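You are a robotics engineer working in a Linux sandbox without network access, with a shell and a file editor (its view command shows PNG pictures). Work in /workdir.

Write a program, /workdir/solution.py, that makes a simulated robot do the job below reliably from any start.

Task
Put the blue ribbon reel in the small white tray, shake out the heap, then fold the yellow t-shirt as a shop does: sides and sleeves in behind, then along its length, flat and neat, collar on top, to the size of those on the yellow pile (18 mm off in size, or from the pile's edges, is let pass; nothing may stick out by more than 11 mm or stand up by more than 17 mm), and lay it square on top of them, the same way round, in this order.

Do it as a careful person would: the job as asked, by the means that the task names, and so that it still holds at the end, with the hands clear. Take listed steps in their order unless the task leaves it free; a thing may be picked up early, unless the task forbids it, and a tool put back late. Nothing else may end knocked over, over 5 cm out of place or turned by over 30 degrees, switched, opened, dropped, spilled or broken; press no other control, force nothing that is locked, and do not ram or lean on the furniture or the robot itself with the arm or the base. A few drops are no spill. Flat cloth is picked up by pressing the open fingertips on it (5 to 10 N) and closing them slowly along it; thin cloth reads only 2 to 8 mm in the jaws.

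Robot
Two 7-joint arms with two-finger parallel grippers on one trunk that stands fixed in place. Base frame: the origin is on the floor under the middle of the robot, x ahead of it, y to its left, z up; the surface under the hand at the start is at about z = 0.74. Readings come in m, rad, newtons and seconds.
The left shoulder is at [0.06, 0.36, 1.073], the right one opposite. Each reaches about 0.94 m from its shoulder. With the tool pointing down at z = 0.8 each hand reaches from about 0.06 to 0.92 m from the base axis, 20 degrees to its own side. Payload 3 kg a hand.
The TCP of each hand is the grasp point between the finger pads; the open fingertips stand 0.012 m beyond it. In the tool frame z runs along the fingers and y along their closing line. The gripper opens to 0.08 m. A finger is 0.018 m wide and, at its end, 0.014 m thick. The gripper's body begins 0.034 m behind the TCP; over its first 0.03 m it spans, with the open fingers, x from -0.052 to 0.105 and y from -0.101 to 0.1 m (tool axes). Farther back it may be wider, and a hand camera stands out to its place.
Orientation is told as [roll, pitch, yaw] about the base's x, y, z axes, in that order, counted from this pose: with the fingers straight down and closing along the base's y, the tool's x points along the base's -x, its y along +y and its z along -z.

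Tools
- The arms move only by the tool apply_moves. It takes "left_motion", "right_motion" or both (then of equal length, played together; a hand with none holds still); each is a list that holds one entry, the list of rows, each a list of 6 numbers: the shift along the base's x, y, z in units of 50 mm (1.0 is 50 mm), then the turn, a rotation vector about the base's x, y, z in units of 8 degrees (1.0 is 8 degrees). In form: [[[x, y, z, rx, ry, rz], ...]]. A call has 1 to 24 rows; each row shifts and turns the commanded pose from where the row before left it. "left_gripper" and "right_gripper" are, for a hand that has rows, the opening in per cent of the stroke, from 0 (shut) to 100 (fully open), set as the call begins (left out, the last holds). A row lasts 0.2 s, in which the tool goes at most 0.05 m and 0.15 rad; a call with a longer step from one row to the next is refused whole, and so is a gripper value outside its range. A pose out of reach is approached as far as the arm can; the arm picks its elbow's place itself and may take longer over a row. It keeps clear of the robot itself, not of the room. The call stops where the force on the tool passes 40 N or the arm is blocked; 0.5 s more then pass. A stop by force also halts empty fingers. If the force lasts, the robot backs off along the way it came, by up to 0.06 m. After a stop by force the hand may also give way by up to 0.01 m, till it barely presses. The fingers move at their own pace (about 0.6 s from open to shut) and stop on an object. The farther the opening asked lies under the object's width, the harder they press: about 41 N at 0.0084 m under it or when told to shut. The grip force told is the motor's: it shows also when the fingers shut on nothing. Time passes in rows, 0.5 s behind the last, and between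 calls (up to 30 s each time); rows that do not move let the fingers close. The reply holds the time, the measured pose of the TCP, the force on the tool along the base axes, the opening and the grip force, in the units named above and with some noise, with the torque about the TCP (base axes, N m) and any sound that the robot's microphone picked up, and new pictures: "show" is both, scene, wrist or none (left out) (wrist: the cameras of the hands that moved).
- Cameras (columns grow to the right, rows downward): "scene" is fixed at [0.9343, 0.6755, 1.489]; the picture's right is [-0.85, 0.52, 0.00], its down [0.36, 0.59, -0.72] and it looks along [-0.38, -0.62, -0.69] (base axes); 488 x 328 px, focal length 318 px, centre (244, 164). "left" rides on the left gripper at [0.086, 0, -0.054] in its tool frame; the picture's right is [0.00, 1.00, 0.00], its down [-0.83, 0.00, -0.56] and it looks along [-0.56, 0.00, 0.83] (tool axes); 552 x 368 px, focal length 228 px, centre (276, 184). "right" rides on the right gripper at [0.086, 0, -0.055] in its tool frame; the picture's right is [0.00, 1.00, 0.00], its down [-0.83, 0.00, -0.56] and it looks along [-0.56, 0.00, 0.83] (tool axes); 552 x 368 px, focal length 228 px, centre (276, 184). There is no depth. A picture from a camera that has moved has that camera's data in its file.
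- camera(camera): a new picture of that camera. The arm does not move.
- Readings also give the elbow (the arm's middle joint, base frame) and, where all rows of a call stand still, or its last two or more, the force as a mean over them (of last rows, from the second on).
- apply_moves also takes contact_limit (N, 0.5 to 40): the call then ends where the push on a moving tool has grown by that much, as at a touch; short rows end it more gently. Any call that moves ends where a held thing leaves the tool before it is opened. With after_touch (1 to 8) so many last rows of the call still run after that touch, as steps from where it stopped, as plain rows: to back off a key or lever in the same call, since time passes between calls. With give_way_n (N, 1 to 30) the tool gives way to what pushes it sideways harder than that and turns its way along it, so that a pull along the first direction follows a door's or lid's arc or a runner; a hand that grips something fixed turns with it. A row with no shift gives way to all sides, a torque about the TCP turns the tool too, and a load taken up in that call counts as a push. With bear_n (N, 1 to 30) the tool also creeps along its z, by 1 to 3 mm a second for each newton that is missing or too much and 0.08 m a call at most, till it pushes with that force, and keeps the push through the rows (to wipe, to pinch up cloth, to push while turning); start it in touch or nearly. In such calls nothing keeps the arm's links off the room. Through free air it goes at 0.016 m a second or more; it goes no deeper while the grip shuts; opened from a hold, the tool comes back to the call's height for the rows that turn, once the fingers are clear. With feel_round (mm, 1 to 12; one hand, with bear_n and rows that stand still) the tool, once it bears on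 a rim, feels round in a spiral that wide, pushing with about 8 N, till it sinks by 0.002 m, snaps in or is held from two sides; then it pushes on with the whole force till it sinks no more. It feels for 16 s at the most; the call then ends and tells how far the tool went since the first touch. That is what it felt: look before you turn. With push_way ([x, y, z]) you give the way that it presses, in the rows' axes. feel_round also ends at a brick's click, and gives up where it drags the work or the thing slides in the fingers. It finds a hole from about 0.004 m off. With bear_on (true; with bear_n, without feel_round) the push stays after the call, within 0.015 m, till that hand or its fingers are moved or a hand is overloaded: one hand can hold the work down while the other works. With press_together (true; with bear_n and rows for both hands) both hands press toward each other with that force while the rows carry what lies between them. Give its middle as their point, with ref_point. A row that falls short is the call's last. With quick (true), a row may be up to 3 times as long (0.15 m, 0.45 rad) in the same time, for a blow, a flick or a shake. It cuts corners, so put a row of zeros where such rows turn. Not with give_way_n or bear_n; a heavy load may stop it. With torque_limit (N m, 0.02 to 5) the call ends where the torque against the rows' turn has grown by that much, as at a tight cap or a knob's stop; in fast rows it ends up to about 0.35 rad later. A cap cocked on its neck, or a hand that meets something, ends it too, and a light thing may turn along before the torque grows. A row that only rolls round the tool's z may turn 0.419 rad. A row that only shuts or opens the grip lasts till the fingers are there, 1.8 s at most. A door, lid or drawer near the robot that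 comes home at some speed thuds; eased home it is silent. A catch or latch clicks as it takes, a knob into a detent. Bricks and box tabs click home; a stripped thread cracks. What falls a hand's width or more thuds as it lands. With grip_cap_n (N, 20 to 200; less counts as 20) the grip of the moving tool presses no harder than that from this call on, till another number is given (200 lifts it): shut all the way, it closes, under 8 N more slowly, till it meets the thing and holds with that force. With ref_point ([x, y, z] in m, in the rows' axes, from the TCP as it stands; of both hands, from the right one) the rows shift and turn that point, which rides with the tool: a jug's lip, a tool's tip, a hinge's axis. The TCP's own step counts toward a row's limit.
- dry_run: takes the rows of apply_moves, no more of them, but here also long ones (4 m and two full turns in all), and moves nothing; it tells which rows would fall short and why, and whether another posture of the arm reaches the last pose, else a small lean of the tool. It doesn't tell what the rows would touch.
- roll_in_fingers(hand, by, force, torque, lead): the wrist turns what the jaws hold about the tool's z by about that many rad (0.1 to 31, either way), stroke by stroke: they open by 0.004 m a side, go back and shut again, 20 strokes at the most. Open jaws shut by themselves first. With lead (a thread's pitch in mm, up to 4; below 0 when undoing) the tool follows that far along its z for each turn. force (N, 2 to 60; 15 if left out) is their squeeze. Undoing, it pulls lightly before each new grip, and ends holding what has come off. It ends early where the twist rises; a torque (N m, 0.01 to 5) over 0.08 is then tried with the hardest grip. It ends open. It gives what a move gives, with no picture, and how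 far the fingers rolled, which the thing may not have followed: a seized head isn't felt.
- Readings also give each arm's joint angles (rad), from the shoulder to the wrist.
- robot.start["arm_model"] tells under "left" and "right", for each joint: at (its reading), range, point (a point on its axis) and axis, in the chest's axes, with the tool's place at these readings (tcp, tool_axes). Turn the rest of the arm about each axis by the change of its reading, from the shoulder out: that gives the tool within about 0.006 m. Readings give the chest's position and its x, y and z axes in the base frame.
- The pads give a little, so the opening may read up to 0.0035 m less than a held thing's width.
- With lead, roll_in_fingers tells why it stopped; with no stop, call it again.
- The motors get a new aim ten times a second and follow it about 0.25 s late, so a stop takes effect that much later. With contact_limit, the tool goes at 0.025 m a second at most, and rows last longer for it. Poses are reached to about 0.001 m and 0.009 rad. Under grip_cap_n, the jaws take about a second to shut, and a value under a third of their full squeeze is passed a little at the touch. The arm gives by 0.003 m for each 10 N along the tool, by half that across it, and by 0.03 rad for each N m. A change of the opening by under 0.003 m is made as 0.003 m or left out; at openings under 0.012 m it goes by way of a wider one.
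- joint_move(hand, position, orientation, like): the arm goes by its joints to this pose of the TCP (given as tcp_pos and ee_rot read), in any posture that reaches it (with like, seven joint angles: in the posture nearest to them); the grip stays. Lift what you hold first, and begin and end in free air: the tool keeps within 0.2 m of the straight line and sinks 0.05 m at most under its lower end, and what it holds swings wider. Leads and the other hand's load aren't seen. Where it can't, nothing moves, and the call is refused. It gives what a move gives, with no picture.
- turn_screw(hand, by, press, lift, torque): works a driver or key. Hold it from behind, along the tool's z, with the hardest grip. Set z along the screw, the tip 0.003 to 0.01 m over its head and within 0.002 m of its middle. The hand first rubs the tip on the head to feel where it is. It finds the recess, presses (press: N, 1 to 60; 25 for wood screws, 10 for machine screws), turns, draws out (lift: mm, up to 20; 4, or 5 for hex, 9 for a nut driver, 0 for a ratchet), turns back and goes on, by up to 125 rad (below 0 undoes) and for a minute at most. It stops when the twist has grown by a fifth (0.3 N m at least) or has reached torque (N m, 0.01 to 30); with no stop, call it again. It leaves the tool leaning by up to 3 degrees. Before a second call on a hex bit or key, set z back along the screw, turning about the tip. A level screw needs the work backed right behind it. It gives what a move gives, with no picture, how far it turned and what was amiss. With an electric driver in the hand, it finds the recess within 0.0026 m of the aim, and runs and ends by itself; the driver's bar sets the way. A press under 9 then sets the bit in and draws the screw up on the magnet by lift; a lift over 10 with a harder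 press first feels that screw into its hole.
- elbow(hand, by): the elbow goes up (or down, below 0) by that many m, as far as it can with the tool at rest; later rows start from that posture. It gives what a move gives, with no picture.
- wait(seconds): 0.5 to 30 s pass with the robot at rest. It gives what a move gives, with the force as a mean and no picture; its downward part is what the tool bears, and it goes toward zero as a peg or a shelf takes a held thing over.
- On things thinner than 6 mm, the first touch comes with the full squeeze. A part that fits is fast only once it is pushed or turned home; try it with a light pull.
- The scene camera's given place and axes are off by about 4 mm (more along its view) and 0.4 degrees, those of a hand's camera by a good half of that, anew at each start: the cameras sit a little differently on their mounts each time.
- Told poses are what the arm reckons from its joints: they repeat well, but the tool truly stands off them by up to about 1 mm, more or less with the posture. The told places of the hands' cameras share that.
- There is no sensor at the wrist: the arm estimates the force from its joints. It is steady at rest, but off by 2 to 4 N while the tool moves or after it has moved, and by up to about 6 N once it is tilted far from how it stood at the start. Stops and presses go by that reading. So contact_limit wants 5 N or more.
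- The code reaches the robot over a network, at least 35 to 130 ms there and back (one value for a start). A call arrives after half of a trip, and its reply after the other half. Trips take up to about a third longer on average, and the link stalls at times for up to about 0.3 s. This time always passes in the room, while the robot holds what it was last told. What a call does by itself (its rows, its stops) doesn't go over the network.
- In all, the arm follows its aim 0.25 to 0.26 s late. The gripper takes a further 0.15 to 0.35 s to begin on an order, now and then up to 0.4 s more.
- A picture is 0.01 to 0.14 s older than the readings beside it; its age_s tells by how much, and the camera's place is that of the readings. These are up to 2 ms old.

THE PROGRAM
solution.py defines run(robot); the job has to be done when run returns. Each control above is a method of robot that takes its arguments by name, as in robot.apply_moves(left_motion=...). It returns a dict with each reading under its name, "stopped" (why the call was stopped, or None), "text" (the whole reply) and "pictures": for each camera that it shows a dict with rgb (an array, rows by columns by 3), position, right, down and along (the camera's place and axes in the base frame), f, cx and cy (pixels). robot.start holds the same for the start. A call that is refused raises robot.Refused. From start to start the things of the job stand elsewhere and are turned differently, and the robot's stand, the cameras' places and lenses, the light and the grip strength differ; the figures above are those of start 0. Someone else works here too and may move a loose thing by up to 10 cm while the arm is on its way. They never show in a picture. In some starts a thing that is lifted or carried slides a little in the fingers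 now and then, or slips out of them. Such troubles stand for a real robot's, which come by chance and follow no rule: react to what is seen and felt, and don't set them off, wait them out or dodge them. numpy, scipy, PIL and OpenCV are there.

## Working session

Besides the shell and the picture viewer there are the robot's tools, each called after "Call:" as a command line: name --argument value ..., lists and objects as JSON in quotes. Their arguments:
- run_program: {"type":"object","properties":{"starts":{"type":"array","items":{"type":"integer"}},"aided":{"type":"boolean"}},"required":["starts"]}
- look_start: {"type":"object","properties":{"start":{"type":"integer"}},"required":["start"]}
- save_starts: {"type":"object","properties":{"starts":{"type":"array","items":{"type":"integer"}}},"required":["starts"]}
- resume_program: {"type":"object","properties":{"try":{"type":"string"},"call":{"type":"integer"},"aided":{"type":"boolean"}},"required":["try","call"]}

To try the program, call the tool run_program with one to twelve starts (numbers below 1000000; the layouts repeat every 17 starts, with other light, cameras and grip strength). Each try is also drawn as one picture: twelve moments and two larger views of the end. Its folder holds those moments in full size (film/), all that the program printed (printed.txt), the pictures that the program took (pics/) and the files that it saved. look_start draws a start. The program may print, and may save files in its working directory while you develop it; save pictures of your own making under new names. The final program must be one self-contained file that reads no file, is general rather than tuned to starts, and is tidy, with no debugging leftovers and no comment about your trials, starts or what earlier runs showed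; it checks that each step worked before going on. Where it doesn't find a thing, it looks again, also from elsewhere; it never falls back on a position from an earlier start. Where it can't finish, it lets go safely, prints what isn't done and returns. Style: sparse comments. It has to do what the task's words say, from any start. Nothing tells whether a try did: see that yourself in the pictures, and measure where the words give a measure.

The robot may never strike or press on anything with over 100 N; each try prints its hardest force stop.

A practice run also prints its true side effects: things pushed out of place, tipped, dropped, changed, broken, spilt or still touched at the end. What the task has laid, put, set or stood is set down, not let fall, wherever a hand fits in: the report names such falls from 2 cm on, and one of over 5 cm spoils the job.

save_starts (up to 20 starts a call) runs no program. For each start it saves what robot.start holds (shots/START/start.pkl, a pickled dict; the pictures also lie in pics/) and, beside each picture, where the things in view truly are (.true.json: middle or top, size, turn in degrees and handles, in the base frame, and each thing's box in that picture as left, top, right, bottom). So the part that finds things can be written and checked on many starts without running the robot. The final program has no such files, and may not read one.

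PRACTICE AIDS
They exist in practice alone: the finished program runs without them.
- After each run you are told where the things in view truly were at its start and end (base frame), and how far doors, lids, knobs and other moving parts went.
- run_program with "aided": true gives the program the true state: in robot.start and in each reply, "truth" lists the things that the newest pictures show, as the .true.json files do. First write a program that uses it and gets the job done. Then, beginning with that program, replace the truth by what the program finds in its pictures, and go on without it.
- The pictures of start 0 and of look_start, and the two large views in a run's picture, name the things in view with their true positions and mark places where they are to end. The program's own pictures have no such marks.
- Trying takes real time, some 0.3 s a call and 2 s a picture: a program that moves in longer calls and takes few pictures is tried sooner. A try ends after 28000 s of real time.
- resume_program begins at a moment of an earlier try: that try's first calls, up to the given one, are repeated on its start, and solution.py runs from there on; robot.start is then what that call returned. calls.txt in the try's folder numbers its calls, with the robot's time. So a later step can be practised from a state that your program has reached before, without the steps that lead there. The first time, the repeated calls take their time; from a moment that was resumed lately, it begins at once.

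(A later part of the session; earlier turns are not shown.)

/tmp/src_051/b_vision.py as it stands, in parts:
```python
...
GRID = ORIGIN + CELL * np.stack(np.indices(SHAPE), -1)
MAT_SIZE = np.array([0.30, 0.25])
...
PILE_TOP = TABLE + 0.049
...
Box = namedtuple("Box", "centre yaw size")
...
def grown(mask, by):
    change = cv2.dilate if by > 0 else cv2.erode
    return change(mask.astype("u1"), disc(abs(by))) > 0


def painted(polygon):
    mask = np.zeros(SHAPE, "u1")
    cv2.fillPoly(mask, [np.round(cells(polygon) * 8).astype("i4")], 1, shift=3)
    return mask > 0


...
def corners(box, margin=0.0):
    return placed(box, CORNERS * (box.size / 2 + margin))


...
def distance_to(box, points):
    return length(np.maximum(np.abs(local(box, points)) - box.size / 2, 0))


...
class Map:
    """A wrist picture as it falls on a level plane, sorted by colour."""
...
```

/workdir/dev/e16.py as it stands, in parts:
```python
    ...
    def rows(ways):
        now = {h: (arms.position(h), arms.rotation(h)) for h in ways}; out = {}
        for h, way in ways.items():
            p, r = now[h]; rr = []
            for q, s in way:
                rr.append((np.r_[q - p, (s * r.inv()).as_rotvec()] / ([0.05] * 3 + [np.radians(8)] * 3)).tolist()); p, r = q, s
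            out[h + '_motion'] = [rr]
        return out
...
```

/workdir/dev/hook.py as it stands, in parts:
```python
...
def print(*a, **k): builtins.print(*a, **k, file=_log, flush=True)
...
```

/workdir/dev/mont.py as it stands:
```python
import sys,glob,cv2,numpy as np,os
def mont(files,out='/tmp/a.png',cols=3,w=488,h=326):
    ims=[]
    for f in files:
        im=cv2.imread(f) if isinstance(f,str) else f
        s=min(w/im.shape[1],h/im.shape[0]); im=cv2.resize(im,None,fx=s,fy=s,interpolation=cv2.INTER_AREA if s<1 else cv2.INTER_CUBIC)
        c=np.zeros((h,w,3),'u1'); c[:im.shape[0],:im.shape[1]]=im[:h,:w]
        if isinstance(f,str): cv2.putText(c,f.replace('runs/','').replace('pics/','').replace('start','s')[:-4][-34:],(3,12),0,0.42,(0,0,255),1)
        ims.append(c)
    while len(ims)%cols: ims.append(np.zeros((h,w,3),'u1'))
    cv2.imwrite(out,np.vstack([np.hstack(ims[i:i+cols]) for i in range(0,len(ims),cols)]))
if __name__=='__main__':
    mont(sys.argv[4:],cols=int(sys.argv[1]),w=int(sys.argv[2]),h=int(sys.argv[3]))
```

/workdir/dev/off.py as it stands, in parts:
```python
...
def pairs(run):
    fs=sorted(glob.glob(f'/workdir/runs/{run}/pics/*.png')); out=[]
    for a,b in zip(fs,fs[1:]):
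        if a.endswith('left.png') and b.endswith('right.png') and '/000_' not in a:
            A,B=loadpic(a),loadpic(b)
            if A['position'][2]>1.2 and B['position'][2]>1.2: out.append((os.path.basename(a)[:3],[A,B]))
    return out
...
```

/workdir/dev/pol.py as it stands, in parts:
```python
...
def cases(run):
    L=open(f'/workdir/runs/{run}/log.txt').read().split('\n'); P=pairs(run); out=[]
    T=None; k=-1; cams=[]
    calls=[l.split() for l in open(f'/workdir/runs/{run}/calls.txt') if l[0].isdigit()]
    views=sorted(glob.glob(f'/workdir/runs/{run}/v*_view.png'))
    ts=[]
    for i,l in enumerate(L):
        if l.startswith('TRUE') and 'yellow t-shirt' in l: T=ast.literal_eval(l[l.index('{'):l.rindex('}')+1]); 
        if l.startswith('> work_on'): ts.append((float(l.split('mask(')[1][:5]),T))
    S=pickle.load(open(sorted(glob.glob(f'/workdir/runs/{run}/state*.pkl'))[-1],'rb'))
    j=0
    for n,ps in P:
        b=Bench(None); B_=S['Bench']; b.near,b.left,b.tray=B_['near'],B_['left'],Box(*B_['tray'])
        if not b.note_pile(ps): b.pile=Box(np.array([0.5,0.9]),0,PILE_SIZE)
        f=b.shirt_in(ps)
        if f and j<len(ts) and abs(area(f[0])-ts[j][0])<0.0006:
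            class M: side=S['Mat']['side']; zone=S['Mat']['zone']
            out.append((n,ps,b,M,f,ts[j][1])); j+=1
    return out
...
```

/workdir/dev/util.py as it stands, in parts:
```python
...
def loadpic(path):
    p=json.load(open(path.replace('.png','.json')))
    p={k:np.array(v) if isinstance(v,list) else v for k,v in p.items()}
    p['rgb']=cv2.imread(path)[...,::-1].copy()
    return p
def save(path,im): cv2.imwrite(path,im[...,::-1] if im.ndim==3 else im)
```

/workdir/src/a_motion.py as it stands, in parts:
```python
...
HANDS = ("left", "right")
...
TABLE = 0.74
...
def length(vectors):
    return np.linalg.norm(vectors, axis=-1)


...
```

```bash
cd /workdir; cat > dev/col2.py <<'E'
exec(open('/workdir/dev/off.py').read())
from util import project
NL={0:(.30,.53),1:(.35,.48),2:(.245,.58),3:(.245,.28),4:(.3,.53),5:(.3,.53),6:(.30,.63),7:(.35,.48),8:(.245,.58),9:(.25,.53),10:(.35,.43),11:(.35,.48),12:(.40,.48),13:(.3,.58),14:(.30,.53),15:(.35,.28),16:(.35,.48)}
out=[]
for d in sorted(glob.glob('/workdir/shots/*'),key=lambda d:int(d.split('/')[-1])):
    s=int(d.split('/')[-1]); near,left=NL[s%17]; T={}
    for g in glob.glob(d+'/pics/*.true.json'):
        for t in json.load(open(g))['things']: T.setdefault(t['name'],t)
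    m=T['grey pile mat']; mat=Box(np.array(m['centre'][:2]),m['yaw']+90,MAT_SIZE); heap=np.array(T['yellow t-shirt']['centre'][:2]); tray=np.array(T['small white tray']['top'][:2])
    for cam in HANDS:
        p=loadpic(f'{d}/pics/000_{cam}.png'); v=Map(p,TABLE); hi=Map(p,PILE_TOP)
        tab=v.seen&(GRID[...,0]>near+0.03)&(GRID[...,0]<near+0.72)&(GRID[...,1]<left-0.03)&(GRID[...,1]>left-1.38)&(distance_to(mat,GRID)>0.1)&(length(GRID-heap)>0.25)&(length(GRID-tray)>0.12)&(v.warm>0.2)
        cl=hi.seen&painted(corners(mat,-0.04))&(hi.yellowness>0.1)&~grown(hi.warm<0.3,0.008)
        gr=Map(p,TABLE+0.008); g=gr.seen&painted(corners(mat,-0.003))&~painted(corners(mat,-0.01))&(gr.warm<0.3)
        f=lambda a,m,q: np.percentile(a[m],q) if m.sum()>200 else np.nan*np.array(q)
        y=cv2.blur(v.yellowness,(5,5))
        out.append([s,cam=='right',*f(y,tab,[50,99.5]),*f(hi.yellowness,cl,[2,50]),f(v.warm,tab,50),f(v.green,tab,50),f(hi.warm,cl,50),f(hi.green,cl,50),f(gr.warm,g,50),f(gr.green,g,50)])
out=np.array(out,float); np.save('/tmp/col.npy',out)
np.set_printoptions(precision=2,suppress=True,linewidth=200,threshold=100000)
print('start cam tab50 tab99.5 cloth2 cloth50 | tabwarm tabgreen clothwarm clothgreen greywarm greygreen')
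o=out[np.argsort(out[:,2])]; print(o[:10]); print(o[-14:])
print(np.nanmin(out,0)); print(np.nanmean(out,0)); print(np.nanmax(out,0)); print(np.nanstd(out,0))
print('diff',np.nanpercentile(out[:,5]-out[:,2],[0,5,50,95,100]),'hi-med',np.nanpercentile(out[:,3]-out[:,2],[0,5,50,95,100]))
E
python3 dev/col2.py
```

```text
start cam tab50 tab99.5 cloth2 cloth50 | tabwarm tabgreen clothwarm clothgreen greywarm greygreen
[[ 16.     0.    -0.07  -0.04   0.35   0.39   0.42  -0.24   0.77  -0.19   0.03  -0.02]
 [109.     0.    -0.07  -0.01   0.36   0.4    0.36  -0.22   0.68  -0.14   0.02  -0.01]
 [  5.     0.    -0.07  -0.02   0.34   0.4    0.33  -0.2    0.67  -0.14  -0.03   0.02]
 [110.     1.    -0.07  -0.01   0.36   0.43   0.45  -0.26   0.84  -0.21   0.06  -0.05]
 [  3.     1.    -0.06  -0.02   0.33   0.39   0.44  -0.25   0.77  -0.19   0.05  -0.03]
 [ 11.     1.    -0.06  -0.02   0.33   0.39   0.38  -0.22   0.68  -0.14   0.02  -0.01]
 [108.     0.    -0.05   0.     0.37   0.43   0.38  -0.22   0.73  -0.15   0.02  -0.01]
 [113.     1.    -0.04   0.01   0.33   0.39   0.33  -0.18   0.61  -0.11  -0.02   0.03]
 [107.     1.    -0.04   0.     0.37   0.44   0.46  -0.25   0.8   -0.18   0.08  -0.04]
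 [119.     1.    -0.04  -0.01   0.38   0.43   0.34  -0.19   0.73  -0.15  -0.02   0.02]]
[[126.     0.     0.05   0.09   0.45   0.5    0.37  -0.15   0.7   -0.1   -0.02   0.07]
 [111.     1.     0.06   0.18   0.34   0.4    0.53  -0.24   0.68  -0.14   0.08   0.01]
 [111.     0.     0.07   0.13   0.52   0.57   0.52  -0.22   0.9   -0.17   0.1   -0.01]
 [117.     0.     0.07   0.1    0.47   0.52   0.39  -0.16   0.75  -0.11   0.02   0.05]
 [  7.     1.     0.07   0.11   0.46   0.52   0.39  -0.16   0.73  -0.11  -0.     0.07]
 [116.     0.     0.07   0.12   0.55   0.61   0.44  -0.18   0.9   -0.14   0.03   0.06]
 [139.     1.     0.08   0.13   0.54   0.58   0.41  -0.17   0.81  -0.11   0.03   0.05]
 [124.     1.     0.08   0.15   0.47   0.53   0.39  -0.15   0.75  -0.11   0.01   0.06]
 [132.     1.     0.09   0.23   0.33   0.4    0.29   0.01   0.6    0.07  -0.11   0.24]
 [127.     0.     0.09   0.13   0.51   0.56   0.37  -0.14   0.78  -0.11  -0.02   0.08]
 [  8.     1.     0.09   0.16   0.45   0.51   0.38  -0.14   0.71  -0.09   0.07   0.01]
 [100.     0.     0.09   0.13   0.47   0.53   0.43  -0.17   0.8   -0.14   0.07   0.04]
 [100.     1.     0.11   0.15   0.45   0.53   0.39  -0.14   0.74  -0.1    0.02   0.07]
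 [106.     0.     0.11   0.17   0.51   0.57   0.39  -0.14   0.77  -0.09   0.04   0.08]]
[ 0.    0.   -0.07 -0.04  0.17  0.34  0.29 -0.26  0.6  -0.21 -0.11 -0.05]
[86.25  0.5   0.01  0.06  0.41  0.47  0.41 -0.2   0.75 -0.14  0.03  0.02]
[139.     1.     0.11   0.23   0.55   0.61   0.53   0.01   0.92   0.07   0.1    0.24]
[51.99  0.5   0.04  0.05  0.06  0.05  0.04  0.03  0.07  0.04  0.03  0.03]
diff [0.31 0.4  0.46 0.51 0.55] hi-med [0.02 0.03 0.05 0.09 0.14]
```

```bash
cd /workdir; python3 - <<'E'
import cv2,numpy as np,json,glob
fs=['132/pics/000_right','111/pics/000_right','8/pics/000_right','106/pics/000_left','16/pics/000_left','132/pics/000_left']
ims=[cv2.imread('shots/%s.png'%f) for f in fs]
cv2.imwrite('/tmp/a.png',np.vstack([np.hstack(ims[:3]),np.hstack(ims[3:])]))
for f in fs: print(f,{k:v for k,v in json.load(open('shots/%s.json'%f)).items() if k not in('right','down','along')})
E
```

```text
132/pics/000_right {'position': [0.3218, -0.0491, 1.1119], 'f': 227.6, 'cx': 276.0, 'cy': 184.0, 'age_s': 0.018}
111/pics/000_right {'position': [0.3087, -0.4382, 1.1412], 'f': 227.6, 'cx': 276.0, 'cy': 184.0, 'age_s': 0.022}
8/pics/000_right {'position': [0.5268, -0.1087, 1.1004], 'f': 227.6, 'cx': 276.0, 'cy': 184.0, 'age_s': 0.027}
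106/pics/000_left {'position': [0.4005, 0.345, 1.1617], 'f': 227.6, 'cx': 276.0, 'cy': 184.0, 'age_s': 0.112}
16/pics/000_left {'position': [0.3936, 0.2492, 1.1611], 'f': 227.6, 'cx': 276.0, 'cy': 184.0, 'age_s': 0.048}
132/pics/000_left {'position': [0.3694, 0.4122, 1.17], 'f': 227.6, 'cx': 276.0, 'cy': 184.0, 'age_s': 0.02}
```

View /tmp/a.png

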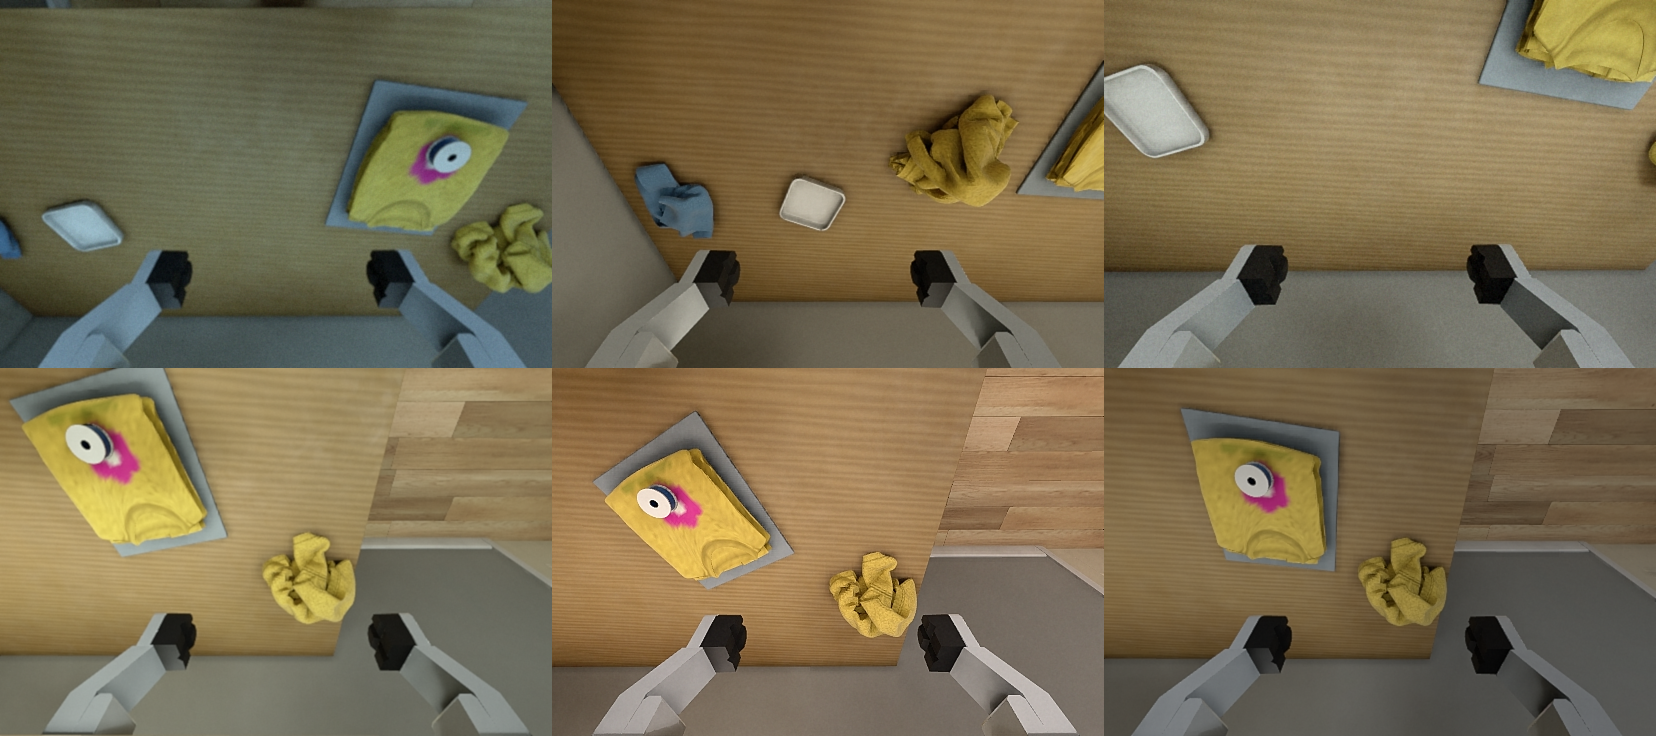

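```bash
cd /workdir; cat > dev/col3.py <<'E'
exec(open('/workdir/dev/off.py').read())
import matplotlib; matplotlib.use('Agg'); import matplotlib.pyplot as plt
E
python3 -c "import matplotlib" 2>&1 | tail -1
cat > dev/col3.py <<'E'
exec(open('/workdir/dev/off.py').read())
H=np.zeros((2,240,300)); rows=[]
for run in sorted(os.listdir('/workdir/runs')):
    if run[:3] not in('049','050','051','052','040'): continue
    P=pairs(run)
    if not P: continue
    try: S=pickle.load(open(sorted(glob.glob(f'/workdir/runs/{run}/state*.pkl'))[-1],'rb'))['Bench']
    except Exception: continue
    if not S.get('near'): continue
    for n,ps in P[:13:4]:
        for cam,p in enumerate(ps):
            v=Map(p,TABLE); top=v.seen&(GRID[...,0]>S['near']+0.03)&(GRID[...,0]<S['near']+0.72)&(GRID[...,1]<S['left']-0.03)&(GRID[...,1]>S['left']-1.38)
            w0,g0=np.median(v.warm[top]),np.median(v.green[top])
            L=np.log(cv2.GaussianBlur(p['rgb'].astype('f4'),(0,0),0.7)+4); W=L[...,1]-L[...,2]; G=L[...,1]-L[...,0]
            fm=np.zeros(W.shape,bool); fm[325:365,60:120]=1; fm[325:365,-120:-60]=1
            iw,ig=np.median(W[100:250,100:450]),np.median(G[100:250,100:450])
            y=v.warm-w0+2*(v.green-g0)
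            cl=grown(top&(y>0.33)&(v.warm-w0>0.15),-0.01); cl=grown(grown(cl,-0.02),0.02)&(cv2.blur(y,(31,31))>0.36)
            tb=top&~grown(top&(cv2.blur(y,(11,11))>0.33),0.04)&~grown(v.warm-w0<-0.15,0.02)
            for k,m in enumerate((tb,cl)): H[k]+=np.histogram2d(v.green[m]-g0,v.warm[m]-w0,(240,300),((-0.3,0.3),(-0.3,1.2)))[0]
            rows.append([int(run.split('start')[1]),int(n),cam,w0,g0,np.median(W[fm]),np.median(G[fm]),np.percentile(cv2.blur(y,(5,5))[tb],99.5),*(np.percentile(y[cl],[1,50]) if cl.sum()>100 else [np.nan]*2),iw,ig])
R=np.array(rows); np.save('/tmp/R.npy',R)
np.set_printoptions(precision=2,suppress=True,linewidth=200)
print('start n cam w0 g0 fw fg tab99.5 cl1 cl50 iw ig'); print(np.nanpercentile(R,[0,2,50,98,100],axis=0)); print(np.nanstd(R,0)); print('resid',np.std(R[:,3]-R[:,5]),np.std(R[:,4]-R[:,6]))
print(R[np.argsort(-R[:,7])[:8]]); print(R[np.argsort(R[:,9])[:8]]); print(R[np.argsort(-R[:,4])[:8]])
im=np.dstack([0*H[0],np.log1p(H[1])/np.log1p(H[1].max()),np.log1p(H[0])/np.log1p(H[0].max())])*255
im=cv2.resize(im.astype('u1'),None,fx=4,fy=3,interpolation=cv2.INTER_NEAREST)
for w in np.arange(-0.2,1.2,0.2): cv2.putText(im,'%.1f'%w,(int((w+0.3)*800),12),0,0.4,(255,255,255)); cv2.line(im,(int((w+0.3)*800),0),(int((w+0.3)*800),720),(80,80,80))
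for g in np.arange(-0.2,0.3,0.1): cv2.putText(im,'%.1f'%g,(0,int((g+0.3)*1200)),0,0.4,(255,255,255)); cv2.line(im,(0,int((g+0.3)*1200)),(1200,int((g+0.3)*1200)),(80,80,80))
cv2.imwrite('/tmp/a.png',im)
E
time python3 dev/col3.py
```

```text
ModuleNotFoundError: No module named 'matplotlib'
start n cam w0 g0 fw fg tab99.5 cl1 cl50 iw ig
[[ 29.     3.     0.     0.3   -0.23  -0.04  -0.05  -0.04   0.34   0.37   0.28  -0.23]
 [ 29.     3.     0.     0.31  -0.23  -0.02  -0.04  -0.01   0.34   0.39   0.29  -0.22]
 [ 64.    86.5    0.5    0.38  -0.18   0.04  -0.     0.04   0.38   0.45   0.35  -0.17]
 [ 84.   204.     1.     0.5   -0.12   0.12   0.08   0.1    0.44   0.53   0.48  -0.11]
 [ 84.   209.     1.     0.52  -0.06   0.15   0.13   0.27   0.49   0.58   0.5   -0.05]]
[17.95 71.98  0.5   0.04  0.03  0.03  0.03  0.03  0.03  0.04  0.05  0.03]
resid 0.035637718109871055 0.014469665403165185
[[ 84.   138.     0.     0.42  -0.14   0.     0.04   0.27   0.34   0.37   0.35  -0.13]
 [ 76.     3.     1.     0.49  -0.2    0.13  -0.02   0.14   0.4    0.48   0.46  -0.2 ]
 [ 76.   183.     1.     0.51  -0.2    0.15  -0.03   0.14   0.39   0.45   0.5   -0.2 ]
 [ 76.   117.     1.     0.5   -0.2    0.14  -0.02   0.12   0.37   0.43   0.5   -0.19]
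 [ 44.   192.     1.     0.41  -0.2    0.05  -0.02   0.1    0.4    0.45   0.42  -0.2 ]
 [ 34.   203.     1.     0.41  -0.22   0.08  -0.03   0.09   0.4    0.45   0.41  -0.22]
 [ 72.     3.     1.     0.44  -0.21   0.09  -0.03   0.09   0.4    0.48   0.42  -0.21]
 [ 84.   193.     1.     0.36  -0.07  -0.01   0.13   0.08   0.34   0.4    0.33  -0.07]]
[[ 84.   138.     0.     0.42  -0.14   0.     0.04   0.27   0.34   0.37   0.35  -0.13]
 [ 79.   122.     0.     0.38  -0.15   0.01   0.02  -0.01   0.35   0.38   0.31  -0.13]
 [ 29.   104.     0.     0.42  -0.16  -0.01   0.05   0.01   0.34   0.39   0.39  -0.14]
 [ 79.   122.     1.     0.44  -0.17   0.04  -0.01  -0.01   0.34   0.39   0.42  -0.16]
 [ 84.   193.     1.     0.36  -0.07  -0.01   0.13   0.08   0.34   0.4    0.33  -0.07]
 [ 80.   111.     0.     0.44  -0.19   0.04  -0.01  -0.03   0.37   0.4    0.42  -0.18]
 [ 44.   128.     1.     0.47  -0.2    0.02  -0.01  -0.01   0.35   0.4    0.46  -0.19]
 [ 83.   112.     0.     0.43  -0.17   0.03   0.01  -0.01   0.35   0.4    0.42  -0.16]]
[[ 84.   138.     1.     0.39  -0.06   0.     0.12  -0.04   0.35   0.42   0.42  -0.05]
 [ 84.    60.     1.     0.35  -0.07   0.     0.13   0.02   0.36   0.45   0.33  -0.06]
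 [ 84.   193.     1.     0.36  -0.07  -0.01   0.13   0.08   0.34   0.4    0.33  -0.07]
 [ 84.     3.     1.     0.34  -0.07   0.01   0.13   0.08   0.38   0.43   0.33  -0.07]
 [ 73.   143.     0.     0.33  -0.13  -0.04   0.06   0.02   0.41   0.44   0.3   -0.12]
 [ 73.   204.     0.     0.3   -0.13  -0.02   0.06   0.05   0.44   0.48   0.29  -0.13]
 [ 73.    65.     0.     0.31  -0.13  -0.04   0.07   0.04   0.39   0.45   0.28  -0.12]
 [ 73.     3.     0.     0.32  -0.14  -0.04   0.07   0.04   0.39   0.48   0.28  -0.12]]
real	0m26.567s
user	0m26.260s
sys	0m0.658s
```

View /tmp/a.png

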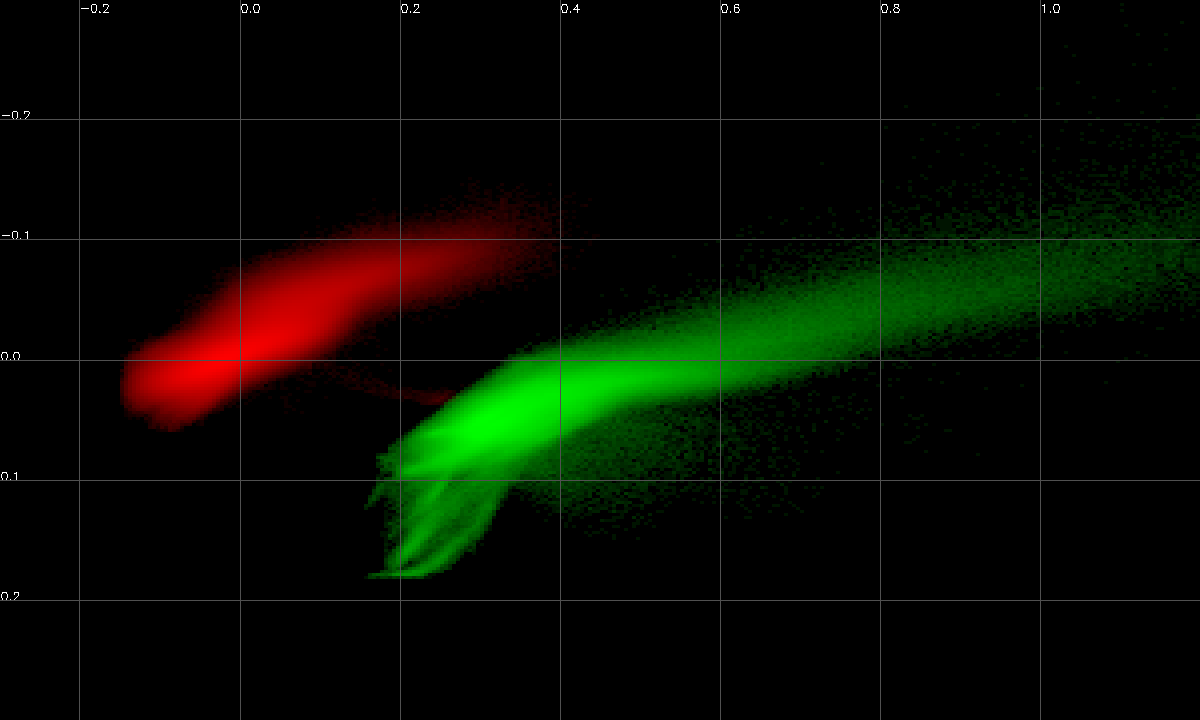

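```bash
cd /workdir; for s in 72 75 81 83; do echo == $s; awk '/^> take_back/{f=1} f' runs/052_start$s/log.txt | grep "bear_n=.* \(left_gr\|right_g\)=0.0\|quick\|work_on\|^> lift " | cut -c1-170 | head -16; done
```

```text
== 72
> lift right [0.434, -0.245, 0.789] 70 0.032 real 1941
  #203 t=450.4 bear_n=7 right_g=0.0 r [0.434, -0.245, 0.81] [0, 0, 17] F[-1.3, 0.5, 7.3] g0.0080  
  #205 t=457.6 quick=True r [0.504, -0.246, 1.378] [0, 0, 20] F[-0.1, 1.6, -1.7] g0.0080  
> work_on mask(0.026) mask(0.000) real 2247
> lift left [0.521, 0.151, 0.74] 70 0.011 real 2247
  #223 t=504.5 bear_n=7 left_gr=0.0 l [0.522, 0.151, 0.764] [0, 0, -24] F[-1.5, -2.1, 7.1] g0.0076  
  #225 t=512.8 quick=True l [0.503, 0.152, 1.379] [0, 0, -20] F[1.0, -0.6, -0.4] g0.0060  
> work_on mask(0.033) mask(0.001) real 2518
> lift left [0.602, 0.291, 0.74] 70 0.011 real 2519
  #237 t=541.7 bear_n=7 left_gr=0.0 l [0.602, 0.291, 0.759] [0, 0, -7] F[0.6, -0.3, 6.1] g0.0087  
  #239 t=549.1 quick=True l [0.503, 0.292, 1.377] [0, 0, -20] F[-0.2, 0.7, -0.6] g0.0083  
> work_on mask(0.044) mask(0.000) real 2776
> lift left [0.787, 0.345, 0.74] 70 0.011 real 2776
  #251 t=579.4 bear_n=7 left_gr=0.0 l [0.788, 0.345, 0.758] [0, 0, -1] F[0.4, -1.4, 6.2] g0.0076  
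  #253 t=587.4 quick=True l [0.503, 0.346, 1.376] [0, 0, -20] F[0.4, 0.6, -0.7] g0.0074  
== 75
> lift right [0.458, -0.255, 0.789] 70 0.032 real 1446
  #160 t=351.2 bear_n=7 right_g=0.0 r [0.459, -0.255, 0.81] [0, 0, 15] F[1.7, 0.2, 7.2] g0.0080  
  #162 t=358.6 quick=True r [0.546, -0.255, 1.378] [0, 0, 20] F[-0.3, -0.9, -1.5] g0.0080  
> work_on mask(0.026) mask(0.000) real 1729
> lift left [0.688, 0.114, 0.74] 70 0.011 real 1730
  #181 t=399.4 bear_n=7 left_gr=0.0 l [0.689, 0.113, 0.758] [0, 0, -21] F[-2.0, -1.1, 7.0] g0.0077  
  #183 t=408.1 quick=True l [0.544, 0.113, 1.376] [0, 0, -20] F[-2.4, 0.2, -0.1] g0.0077  
> work_on mask(0.041) mask(0.000) real 1928
  #194 t=435.1 bear_n=7 left_gr=0.0 right_g=0.0 l [0.743, 0.401, 0.756] [1, 0, -132] F[-2.3, 0.1, 8.3] g0.0045 r [0.483, 0.11, 0.754] [0, 0, 48] F[-0.2, -0.8, 7.0] g0.004
  #198 t=450.2 quick=True l [0.416, 0.42, 1.25] [0, 0, -90] F[-1.8, -3.5, -0.1] g0.0045 r [0.417, -0.119, 1.25] [0, 0, 90] F[0.6, 4.7, -1.3] g0.0045  
> work_on mask(0.089) mask(0.001) real 2148
  #209 t=476.8 bear_n=7 left_gr=0.0 right_g=0.0 l [0.628, 0.051, 0.756] [0, -18, -40] F[-1.8, 0.1, 7.4] g0.0037 r [0.837, -0.127, 0.759] [0, 34, 140] F[-1.1, 2.2, 6.6] g0
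  #213 t=488.3 quick=True l [0.416, 0.31, 1.249] [0, 0, -90] F[-1.7, -1.5, 0.8] g0.0037 r [0.417, -0.009, 1.25] [0, 0, 90] F[0.7, 1.9, -0.4] g0.0030  
> work_on mask(0.151) mask(0.004) real 2379
  #226 t=523.4 bear_n=7 left_gr=0.0 right_g=0.0 l [0.461, 0.044, 0.756] [0, -18, 5] F[-3.0, 0.6, 10.3] g0.0040 r [0.836, 0.07, 0.76] [-12, 51, 179] F[1.8, -0.4, 5.4] g0.0
  #230 t=535.3 bear_n=9 right_g=0.0 r [0.836, 0.07, 0.759] [-12, 51, 179] F[3.2, -1.6, 7.5] g0.0030  right hand out of reach, approached as far as the arm can: row 2 (row
== 81
> lift right [0.442, -0.243, 0.789] 70 0.032 real 1444
  #173 t=368.0 bear_n=7 right_g=0.0 r [0.442, -0.243, 0.81] [0, 0, 17] F[0.9, -0.6, 6.3] g0.0081  
  #175 t=375.1 quick=True r [0.5, -0.243, 1.377] [0, 0, 20] F[0.5, 1.4, -1.7] g0.0081  
> work_on mask(0.025) mask(0.000) real 1711
> lift left [0.531, 0.162, 0.74] 70 0.011 real 1711
  #193 t=412.0 bear_n=7 left_gr=0.0 l [0.532, 0.16, 0.767] [0, 0, -23] F[-1.6, -0.8, 6.5] g0.0081  
  #195 t=419.4 quick=True l [0.499, 0.162, 1.377] [0, 1, -20] F[-0.1, -0.5, -2.0] g0.0076  
> work_on mask(0.029) mask(0.001) real 1912
> lift left [0.633, 0.234, 0.74] 70 0.011 real 1912
  #206 t=444.1 bear_n=7 left_gr=0.0 l [0.634, 0.234, 0.762] [0, 0, -12] F[-2.4, -0.3, 7.4] g0.0073  
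  #208 t=451.6 quick=True l [0.498, 0.234, 1.376] [0, 0, -20] F[-0.9, -0.6, -0.6] g0.0070  
> work_on mask(0.051) mask(0.000) real 2082
> lift left [0.584, 0.112, 0.74] 70 0.011 real 2082
  #219 t=476.7 bear_n=7 left_gr=0.0 l [0.585, 0.112, 0.758] [0, 0, -25] F[1.6, -0.5, 6.8] g0.0050  
  #221 t=484.4 quick=True l [0.498, 0.112, 1.376] [0, 0, -20] F[-0.3, -0.3, -2.1] g0.0050  
> work_on mask(0.088) mask(0.000) real 2277
== 83
> lift left [0.462, 0.207, 0.789] 70 0.032 real 1448
  #166 t=356.0 bear_n=7 left_gr=0.0 l [0.463, 0.206, 0.81] [0, 0, -21] F[-1.8, -1.0, 7.4] g0.0073  
  #168 t=363.9 quick=True l [0.549, 0.137, 1.377] [0, 0, -20] F[-2.7, -0.2, -1.5] g0.0071  
> work_on mask(0.027) mask(0.000) real 1699
> lift right [0.578, -0.182, 0.74] 70 0.011 real 1700
  #180 t=389.2 bear_n=7 right_g=0.0 r [0.579, -0.183, 0.769] [0, 0, 19] F[-0.9, -0.7, 7.0] g0.0052  
  #182 t=396.9 quick=True r [0.549, -0.183, 1.377] [0, 0, 20] F[-1.0, 1.5, -2.3] g0.0050  
> work_on mask(0.044) mask(0.000) real 1863
> lift right [0.628, -0.227, 0.74] 70 0.011 real 1863
  #193 t=421.5 bear_n=7 right_g=0.0 r [0.63, -0.227, 0.761] [0, 0, 13] F[-0.8, -1.1, 7.0] g0.0035  
  #195 t=429.2 quick=True r [0.548, -0.226, 1.377] [0, 0, 20] F[0.6, 0.3, -0.6] g0.0034  
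> work_on mask(0.064) mask(0.000) real 1993
  #206 t=458.1 bear_n=7 left_gr=0.0 right_g=0.0 l [0.435, -0.149, 0.755] [0, 0, -49] F[-0.8, -0.4, 7.0] g0.0034 r [0.741, -0.493, 0.756] [-1, 0, 131] F[-0.4, 1.2, 7.4] g0
  #212 t=483.8 quick=True r [0.55, -0.583, 1.38] [0, 0, 20] F[-0.4, 0.1, -0.1] g0.0048  
> work_on mask(0.080) mask(0.000) real 2363
> lift right [0.557, -0.092, 0.74] 50 0.011 real 2363
```

```bash
cd /workdir; awk '/^> fold_onto_pile/{f=1} f' runs/052_start76/log.txt | grep -v "^TRUE" | head -75 | cut -c1-400; grep -h "out of reach" runs/052_start*/log.txt | grep -v "right_g=100" | cut -c1-330 | head -20
```

```text
> fold_onto_pile Box([0.468, -0.105],-83.1,[0.49, 0.187]) real 1472
> bring Box([0.417, 0.312],-83.1,[0.3, 0.25]) [-1, 1] 0.012 3 real 1472
> slide Box([0.417, 0.312],-83.1,[0.3, 0.25]) [-1, 1] real 1472
  #151 t=333.5 left_gr=35.0 right_g=35.0 l [0.538, 0.57, 0.78] [0, -6, -126] F[-0.2, 0.8, -1.3] g0.0277 r [0.326, 0.219, 0.78] [0, -6, 54] F[-0.1, 0.7, 1.9] g0.0279  
  #152 t=334.9  l [0.538, 0.57, 0.757] [0, -6, -126] F[-0.6, -0.5, -0.4] g0.0277 r [0.327, 0.219, 0.756] [0, -6, 54] F[-1.1, -0.1, 1.3] g0.0279  
  #153 t=337.0  l [0.522, 0.478, 0.756] [0, -6, -128] F[2.4, 7.8, 0.0] g0.0282 r [0.312, 0.149, 0.756] [0, -6, 52] F[-4.5, -1.6, 3.1] g0.0281  
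  #154 t=338.6  l [0.545, 0.503, 0.905] [0, -6, -128] F[-0.1, -0.3, -1.4] g0.0277 r [0.289, 0.119, 0.906] [0, -6, 52] F[0.2, 0.0, 0.3] g0.0279  
> look_at_pile Box([0.417, 0.312],-82.1,[0.3, 0.25]) real 1482
  #155 t=342.6 left_gr=100.0 right_g=100.0 l [0.46, 0.409, 1.22] [0, 10, 0] F[-0.1, 0.0, -1.3] g0.0801 r [0.459, 0.091, 1.22] [0, 10, 0] F[-1.5, -0.5, 0.9] g0.0801  
  #156 t=343.6 elbow {'hand': 'left', 'by': 0.3}
= pile True Box([0.413, 0.319],-84.0,[0.3, 0.25]) Box([0.412, 0.32],-84.0,[0.244, 0.215]) near/left 0.24400000000000002 0.5800000000000001
T strip  own (-234   73   2) (-204  -72   4) ( 153   51   1) ( 129   18   8) neck ( 236   32   2) corners (-215  -89   2) (-236  103   8) ( 235  -78   6) ( 231  101  14) top 0.773 real 1487
> take_middle Box([0.467, -0.099],-83.1,[0.49, 0.187]) real 1487
  #160 t=347.0 joint_move {'hand': 'right', 'position': [0.5, -0.36, 1.07], 'orientation': [0, 0, 0], 'like': [0, -0.3, 0, 2.4, 0, 1.0, 0]} position: [-0.0001, 0.0001, 1.0732] / chest axes: [[1.0, -0.0001, 0.0], [0.0001, 1.0, -0.0001], [0.0, 0.0001, 1.0]] / stops so far: 1, the hardest at 40 N
  #161 t=348.7 joint_move {'hand': 'left', 'position': [0.5, 0.36, 1.07], 'orientation': [0, 0, 0], 'like': [0, -0.3, 0, 2.4, 0, 1.0, 0]} , 1.3992] / chest position: [-0.0001, -0.0, 1.0732] / chest axes: [[1.0, 0.0, 0.0], [0.0, 1.0, 0.0], [0.0, 0.0, 1.0]] / stops so far: 1, the hardest at 40 N
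  #162 t=353.9 left_gr=55.0 right_g=55.0 l [0.555, 0.073, 1.001] [0, -10, -173] F[0.0, 0.2, -1.2] g0.0440 r [0.383, -0.266, 1.002] [0, 15, 7] F[-0.6, 0.1, 1.4] g0.0440  
  #163 t=356.3 left_gr=55.0 l [0.558, -0.088, 0.769] [0, -10, -173] F[-0.2, 0.7, -0.6] g0.0440  
  #164 t=357.7 bear_n=7 l [0.556, -0.088, 0.756] [0, -10, -173] F[-0.6, 1.4, -0.1] g0.0440  
  #165 t=361.1 bear_n=7 left_gr=0.0 l [0.556, -0.089, 0.754] [0, -10, -173] F[-1.5, 1.7, 8.3] g0.0019  
  #166 t=363.4 left_gr=55.0 l [0.556, -0.089, 0.754] [0, -10, -173] F[0.0, 1.4, 0.1] g0.0435  
  #167 t=365.4 left_gr=60.0 l [0.556, -0.087, 0.763] [0, -10, -173] F[-0.6, 0.8, -0.8] g0.0476  
  #168 t=366.8 bear_n=9 l [0.555, -0.087, 0.755] [0, -10, -173] F[-1.0, 2.3, 9.2] g0.0476  
  #169 t=369.4 bear_n=9 left_gr=0.0 l [0.556, -0.088, 0.755] [0, -10, -173] F[0.1, 2.4, 8.3] g0.0036  
T far    own (-211   93   2) (-204  -69   9) ( 153   53   1) ( 128   19   7) neck ( 224   52   2) corners (-212  -72  13) (-204  131  18) ( 233  -68   6) ( 229  106  11) top 0.771 real 1579
  #171 t=370.9  l [0.558, -0.083, 0.766] [27, -25, 175] F[-2.5, -0.7, -1.8] g0.0032  
T leaned own (-211   93   2) (-204  -69   9) ( 153   53   1) ( 128   19   7) neck ( 224   52   2) corners (-212  -73  13) (-204  133  14) ( 233  -68   6) ( 228  107  10) top 0.781 real 1592
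  #173 t=372.9  r [0.381, -0.107, 0.869] [0, 15, 7] F[-0.8, -0.8, 0.7] g0.0440   E [0.35, 0.27, 1.19] [0.15, -0.3, 1.38]
  #174 t=374.5 right_g=55.0 r [0.386, -0.106, 0.768] [0, 15, 7] F[0.2, 0.8, 2.3] g0.0440   E [0.35, 0.27, 1.19] [0.24, -0.28, 1.33]
  #175 t=375.9 bear_n=7 r [0.385, -0.107, 0.764] [0, 15, 7] F[0.0, 0.3, 0.5] g0.0440   E [0.35, 0.27, 1.19] [0.24, -0.28, 1.33]
  #176 t=377.3 bear_n=7 r [0.383, -0.107, 0.757] [0, 15, 7] F[-0.2, -0.6, 3.5] g0.0439   E [0.35, 0.27, 1.19] [0.24, -0.27, 1.33]
  #177 t=378.7 bear_n=7 r [0.383, -0.107, 0.756] [0, 15, 7] F[0.2, -1.8, 7.9] g0.0439   E [0.35, 0.27, 1.19] [0.24, -0.27, 1.33]
  #178 t=380.9 bear_n=7 right_g=0.0 r [0.382, -0.107, 0.756] [0, 15, 7] F[-1.0, 0.0, 7.8] g0.0029   E [0.35, 0.27, 1.19] [0.24, -0.27, 1.33]
GAPS 0.0032 0.0029
T both   own (-211   92   2) (-185  -82   8) ( 152   52   1) ( 124   17   7) neck ( 220   45   2) corners (-193  -87  11) (-210  122   9) ( 220  -79  13) ( 228   97  10) top 0.782 real 1663
  #180 t=386.8  l [0.495, 0.39, 0.838] [4, -8, -175] F[0.3, -0.8, -0.5] g0.0032 r [0.315, 0.371, 0.836] [0, -6, 6] F[-1.2, -0.5, 0.2] g0.0029   E [0.2, 0.38, 1.37] [0.18, -0.07, 1.17]
  #181 t=388.0  l [0.49, 0.431, 0.832] [4, -6, -175] F[-0.5, -0.3, 0.1] g0.0032 r [0.31, 0.41, 0.829] [8, -12, 4] F[-1.0, 0.1, 0.9] g0.0029   E [0.2, 0.39, 1.37] [0.17, -0.06, 1.16]
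  #182 t=389.8 left_gr=40.0 right_g=40.0 l [0.491, 0.431, 0.832] [4, -6, -175] F[-0.4, -0.4, 0.1] g0.0323 r [0.31, 0.41, 0.829] [8, -12, 4] F[-0.5, 0.3, 2.0] g0.0320   E [0.2, 0.39, 1.37] [0.17, -0.06, 1.16]
  #183 t=391.6  l [0.487, 0.466, 0.836] [4, -6, -175] F[-0.8, -0.3, -0.7] g0.0323 r [0.307, 0.444, 0.835] [8, -12, 4] F[-1.2, 1.1, 1.6] g0.0320   E [0.2, 0.38, 1.37] [0.16, -0.05, 1.09]
  #184 t=393.1  l [0.487, 0.465, 0.908] [4, -6, -175] F[-0.6, -1.1, -2.0] g0.0323 r [0.305, 0.445, 0.871] [16, -15, 3] F[-0.3, -0.3, 2.6] g0.0320 stopped in row 5 (left hand): the arm was blocked (arm near the other arm); the commanded pose is now the measured one stopped in row 5 (left hand): the arm was blocked (arm near the other arm); the commanded pose is now the measured one E [0.14, 0.38, 1
Folding the shirt again: a move was stopped: stopped in row 5 (left hand): the arm was blocked (arm near the other arm); the commanded pose is now the measured one
> take_back real 1740
  #185 t=398.3 left_gr=100.0 right_g=100.0 l [0.459, 0.25, 1.219] [0, 10, 0] F[-0.8, 0.7, -2.3] g0.0797 r [0.461, -0.25, 1.219] [0, 10, 0] F[-0.1, 1.1, 1.2] g0.0801  
= pile True Box([0.414, 0.318],-83.8,[0.3, 0.25]) Box([0.416, 0.319],-83.8,[0.244, 0.215]) near/left 0.24400000000000002 0.5800000000000001
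> lift left [0.416, 0.319, 0.789] 70 0.032 real 1745
  #188 t=401.0  r [0.439, -0.5, 1.08] [0, 0, 0] F[0.3, 2.1, 1.8] g0.0801  
  #189 t=403.8 left_gr=70.0 l [0.416, 0.318, 0.833] [0, 0, -6] F[-0.9, -0.4, 0.3] g0.0558  
  #190 t=405.2 bear_n=7 l [0.416, 0.318, 0.824] [0, 0, -6] F[-1.0, -0.1, -0.4] g0.0558  
  #191 t=406.6 bear_n=7 l [0.416, 0.318, 0.815] [0, 0, -6] F[-1.7, 0.2, 1.1] g0.0558  
  #192 t=407.9 bear_n=7 l [0.416, 0.318, 0.812] [0, 0, -6] F[-2.2, -0.3, 4.7] g0.0558  
  #193 t=409.4 bear_n=7 l [0.417, 0.318, 0.811] [0, 0, -6] F[-1.8, -0.3, 6.7] g0.0558  
  #194 t=413.1 bear_n=7 left_gr=0.0 l [0.417, 0.317, 0.812] [0, 0, -6] F[-1.1, -0.6, 5.7] g0.0085  
  #195 t=416.4  l [0.443, 0.318, 1.377] [0, 0, -20] F[-0.7, 0.6, -2.3] g0.0083  
  #196 t=420.0 quick=True l [0.443, 0.318, 1.378] [0, 0, -20] F[-0.9, 0.0, -1.6] g0.0083  
> set_down left [0.494, -0.086] real 1880
  #197 t=423.2  l [0.494, -0.085, 1.36] [-4, -9, -20] F[-0.8, 0.5, -2.2] g0.0083  
  #198 t=426.9  l [0.493, -0.086, 0.81] [0, 0, -20] F[-0.6, -0.1, 0.3] g0.0083  
  #199 t=428.9 left_gr=70.0 l [0.493, -0.086, 0.81] [0, 0, -20] F[-0.7, 0.0, 0.1] g0.0563  
> bring Box([0.44, 0.394],-83.0,[0.3, 0.25]) [-1, 1] 0.020 6 real 1933
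> slide Box([0.44, 0.394],-83.0,[0.3, 0.25]) [-1, 1] real 1933
  #200 t=433.5 left_gr=35.0 right_g=35.0 l [0.528, 0.49, 0.781] [0, -6, -129] F[-0.8, 1.0, -0.7] g0.0282 r [0.3, 0.148, 0.781] [0, -6, 51] F[-1.1, 0.6, 1.3] g0.0282  
  #201 t=434.9  l [0.528, 0.487, 0.756] [0, -6, -129] F[-0.6, -0.1, 0.2] g0.0282 r [0.3, 0.148, 0.756] [0, -6, 51] F[-0.4, 0.3, 1.2] g0.0282  
  #202 t=436.2  l [0.521, 0.485, 0.756] [0, -6, -129] F[-1.0, 0.6, -0.9] g0.0284 r [0.306, 0.16, 0.755] [0, -6, 51] F[-1.8, -1.0, 2.2] g0.0284 stopped in row 4 (right hand): the force on the tool passed its limit at 40 N (the readings are from after the stop); the commanded pose is now the measured one stopped in row 4 (right hand): the force on the tool passed its limit at 40 N (the readings are 
Trying the mat again: a move was stopped: stopped in row 4 (right hand): the force on the tool passed its limit at 40 N (the readings are from after the stop); the commanded pose is now the measured one
> look_at_pile Box([0.44, 0.394],-83.4,[0.3, 0.25]) real 1948
  #203 t=437.9 left_gr=100.0 right_g=100.0 l [0.521, 0.483, 0.88] [0, -6, -129] F[-0.8, -1.2, -0.2] g0.0801 r [0.307, 0.16, 0.88] [0, -6, 51] F[-0.4, -0.2, 1.5] g0.0801  
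  #204 t=442.1 left_gr=100.0 right_g=100.0 l [0.46, 0.41, 1.22] [0, 10, 0] F[-0.6, 0.0, -1.1] g0.0801 r [0.46, 0.09, 1.22] [0, 10, 0] F[0.2, 0.1, -0.1] g0.0801  
  #205 t=443.9 elbow {'hand': 'left', 'by': 0.3}
= pile True Box([0.412, 0.32],-83.9,[0.3, 0.25]) Box([0.411, 0.323],-83.9,[0.244, 0.215]) near/left 0.24400000000000002 0.5800000000000001
> slide Box([0.44, 0.394],-83.0,[0.3, 0.25]) [-1, 1] real 1955
  #208 t=449.5 left_gr=35.0 right_g=35.0 l [0.527, 0.49, 0.78] [0, -6, -129] F[-0.4, 0.1, -1.7] g0.0282 r [0.298, 0.15, 0.781] [0, -6, 51] F[-0.2, 0.0, 1.0] g0.0284  
  #209 t=450.9  l [0.527, 0.489, 0.757] [0, -6, -129] F[0.3, 0.0, 0.0] g0.0282 r [0.298, 0.15, 0.756] [0, -6, 51] F[-0.4, 0.1, 1.1] g0.0284  
  #210 t=453.2  l [0.545, 0.557, 0.756] [0, -6, -128] F[-1.2, 1.4, -1.0] g0.0284 r [0.334, 0.232, 0.755] [0, -6, 52] F[-4.0, 0.2, 0.4] g0.0287  
  #211 t=454.8  l [0.569, 0.587, 0.906] [0, -6, -127] F[-0.3, -0.1, -2.3] g0.0282 r [0.312, 0.2, 0.905] [0, -6, 52] F[-0.3, 0.6, 0.6] g0.0284  
> look_at_pile Box([0.44, 0.394],-83.4,[0.3, 0.25]) real 1964
  #212 t=458.9 left_gr=100.0 right_g=100.0 l [0.46, 0.411, 1.22] [0, 10, 0] F[-1.0, 0.0, -1.9] g0.0801 r [0.46, 0.09, 1.22] [0, 10, 0] F[-0.1, 0.9, 0.2] g0.0797  
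  #41 t=80.2  l [0.506, 0.349, 0.754] [0, -6, -115] F[-2.2, 1.2, -0.4] g0.0284 r [0.369, -0.007, 0.755] [0, -6, 62] F[0.0, -4.9, 0.8] g0.0282  left hand out of reach, approached as far as the arm can: row 13 (row 13: joint 5, 6 at its end (1 is at the shoulder); short by 0.012 m and 0.07 rad)
  #226 t=523.4 bear_n=7 left_gr=0.0 right_g=0.0 l [0.461, 0.044, 0.756] [0, -18, 5] F[-3.0, 0.6, 10.3] g0.0040 r [0.836, 0.07, 0.76] [-12, 51, 179] F[1.8, -0.4, 5.4] g0.0015  right hand out of reach, approached as far as the arm can: row 2 (row 2: joint 2 at its end (1 is at the shoulder); short by 0.0 m and 0.0 rad) E [0.22, 0.
  #230 t=535.3 bear_n=9 right_g=0.0 r [0.836, 0.07, 0.759] [-12, 51, 179] F[3.2, -1.6, 7.5] g0.0030  right hand out of reach, approached as far as the arm can: row 2 (row 2: joint 2 at its end (1 is at the shoulder); short by 0.0 m and 0.0 rad) E [0.22, 0.18, 1.3] [0.33, -0.22, 0.97]
  #36 t=65.7  l [0.371, -0.122, 0.756] [0, -6, -52] F[-0.9, 7.2, 2.0] g0.0281 r [0.58, -0.47, 0.755] [0, -6, 128] F[-0.5, -0.4, 0.6] g0.0284  left hand out of reach, approached as far as the arm can: row 3 (row 3: joint 1, 2 at its end (1 is at the shoulder); short by 0.023 m and 0.0 rad)
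  #92 t=210.8  l [0.401, 0.401, 0.877] [1, 0, -90] F[0.0, -1.1, -0.2] g0.0242 r [0.349, -0.032, 0.881] [0, 0, 90] F[-0.8, 0.9, 2.0] g0.0246  left hand out of reach, approached as far as the arm can: row 8 (row 8: joint 6 at its end (1 is at the shoulder); short by 0.005 m and 0.017 rad)
  #80 t=167.5 left_gr=45.0 right_g=45.0 l [0.458, -0.289, 1.005] [-2, -13, -26] F[-1.9, 0.2, -1.8] g0.0356 r [0.798, -0.49, 0.996] [-2, 5, 146] F[0.1, 0.1, 0.2] g0.0364  left hand out of reach, approached as far as the arm can: row 19 (row 19: the arm would meet the other arm; short by 0.009 m and 0.017 rad)
  #85 t=180.5 left_gr=45.0 right_g=45.0 l [0.45, -0.318, 0.976] [-1, -17, -28] F[-0.6, -0.1, 0.5] g0.0363 r [0.832, -0.488, 0.971] [-1, 7, 162] F[-0.4, 0.9, 0.3] g0.0360  left hand out of reach, approached as far as the arm can: row 22 (row 22: the arm would meet the other arm; short by 0.007 m and 0.017 rad)
  #90 t=193.7 left_gr=45.0 right_g=45.0 l [0.449, -0.327, 0.967] [0, -17, -29] F[-0.8, -0.6, 0.1] g0.0358 r [0.846, -0.482, 0.959] [0, 8, 170] F[0.0, 1.1, -0.8] g0.0364  left hand out of reach, approached as far as the arm can: row 23 (row 23: the arm would meet the other arm; short by 0.01 m and 0.017 rad)
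  #361 t=740.4 right_g=70.0 r [0.813, -0.846, 0.779] [0, -49, -33] F[-0.5, -0.5, 0.2] g0.0558 stopped in row 24 (right hand): the force on the tool passed its limit at 40 N (the readings are from after the stop); the commanded pose is now the measured one right hand out of reach, approached as far as the arm can: row 23 (row 23:
  #409 t=825.8 right_g=70.0 r [0.823, -0.827, 0.775] [0, -46, -31] F[-2.3, 0.8, 8.8] g0.0562  right hand out of reach, approached as far as the arm can: row 23 (row 23: the arm is stretched; short by 0.006 m and 0.0 rad)
  #451 t=909.1 right_g=70.0 r [0.812, -0.873, 0.825] [0, -52, -34] F[-0.8, 2.4, 0.5] g0.0558  right hand out of reach, approached as far as the arm can: row 23 (row 23: the arm is stretched; short by 0.038 m and 0.035 rad)
```

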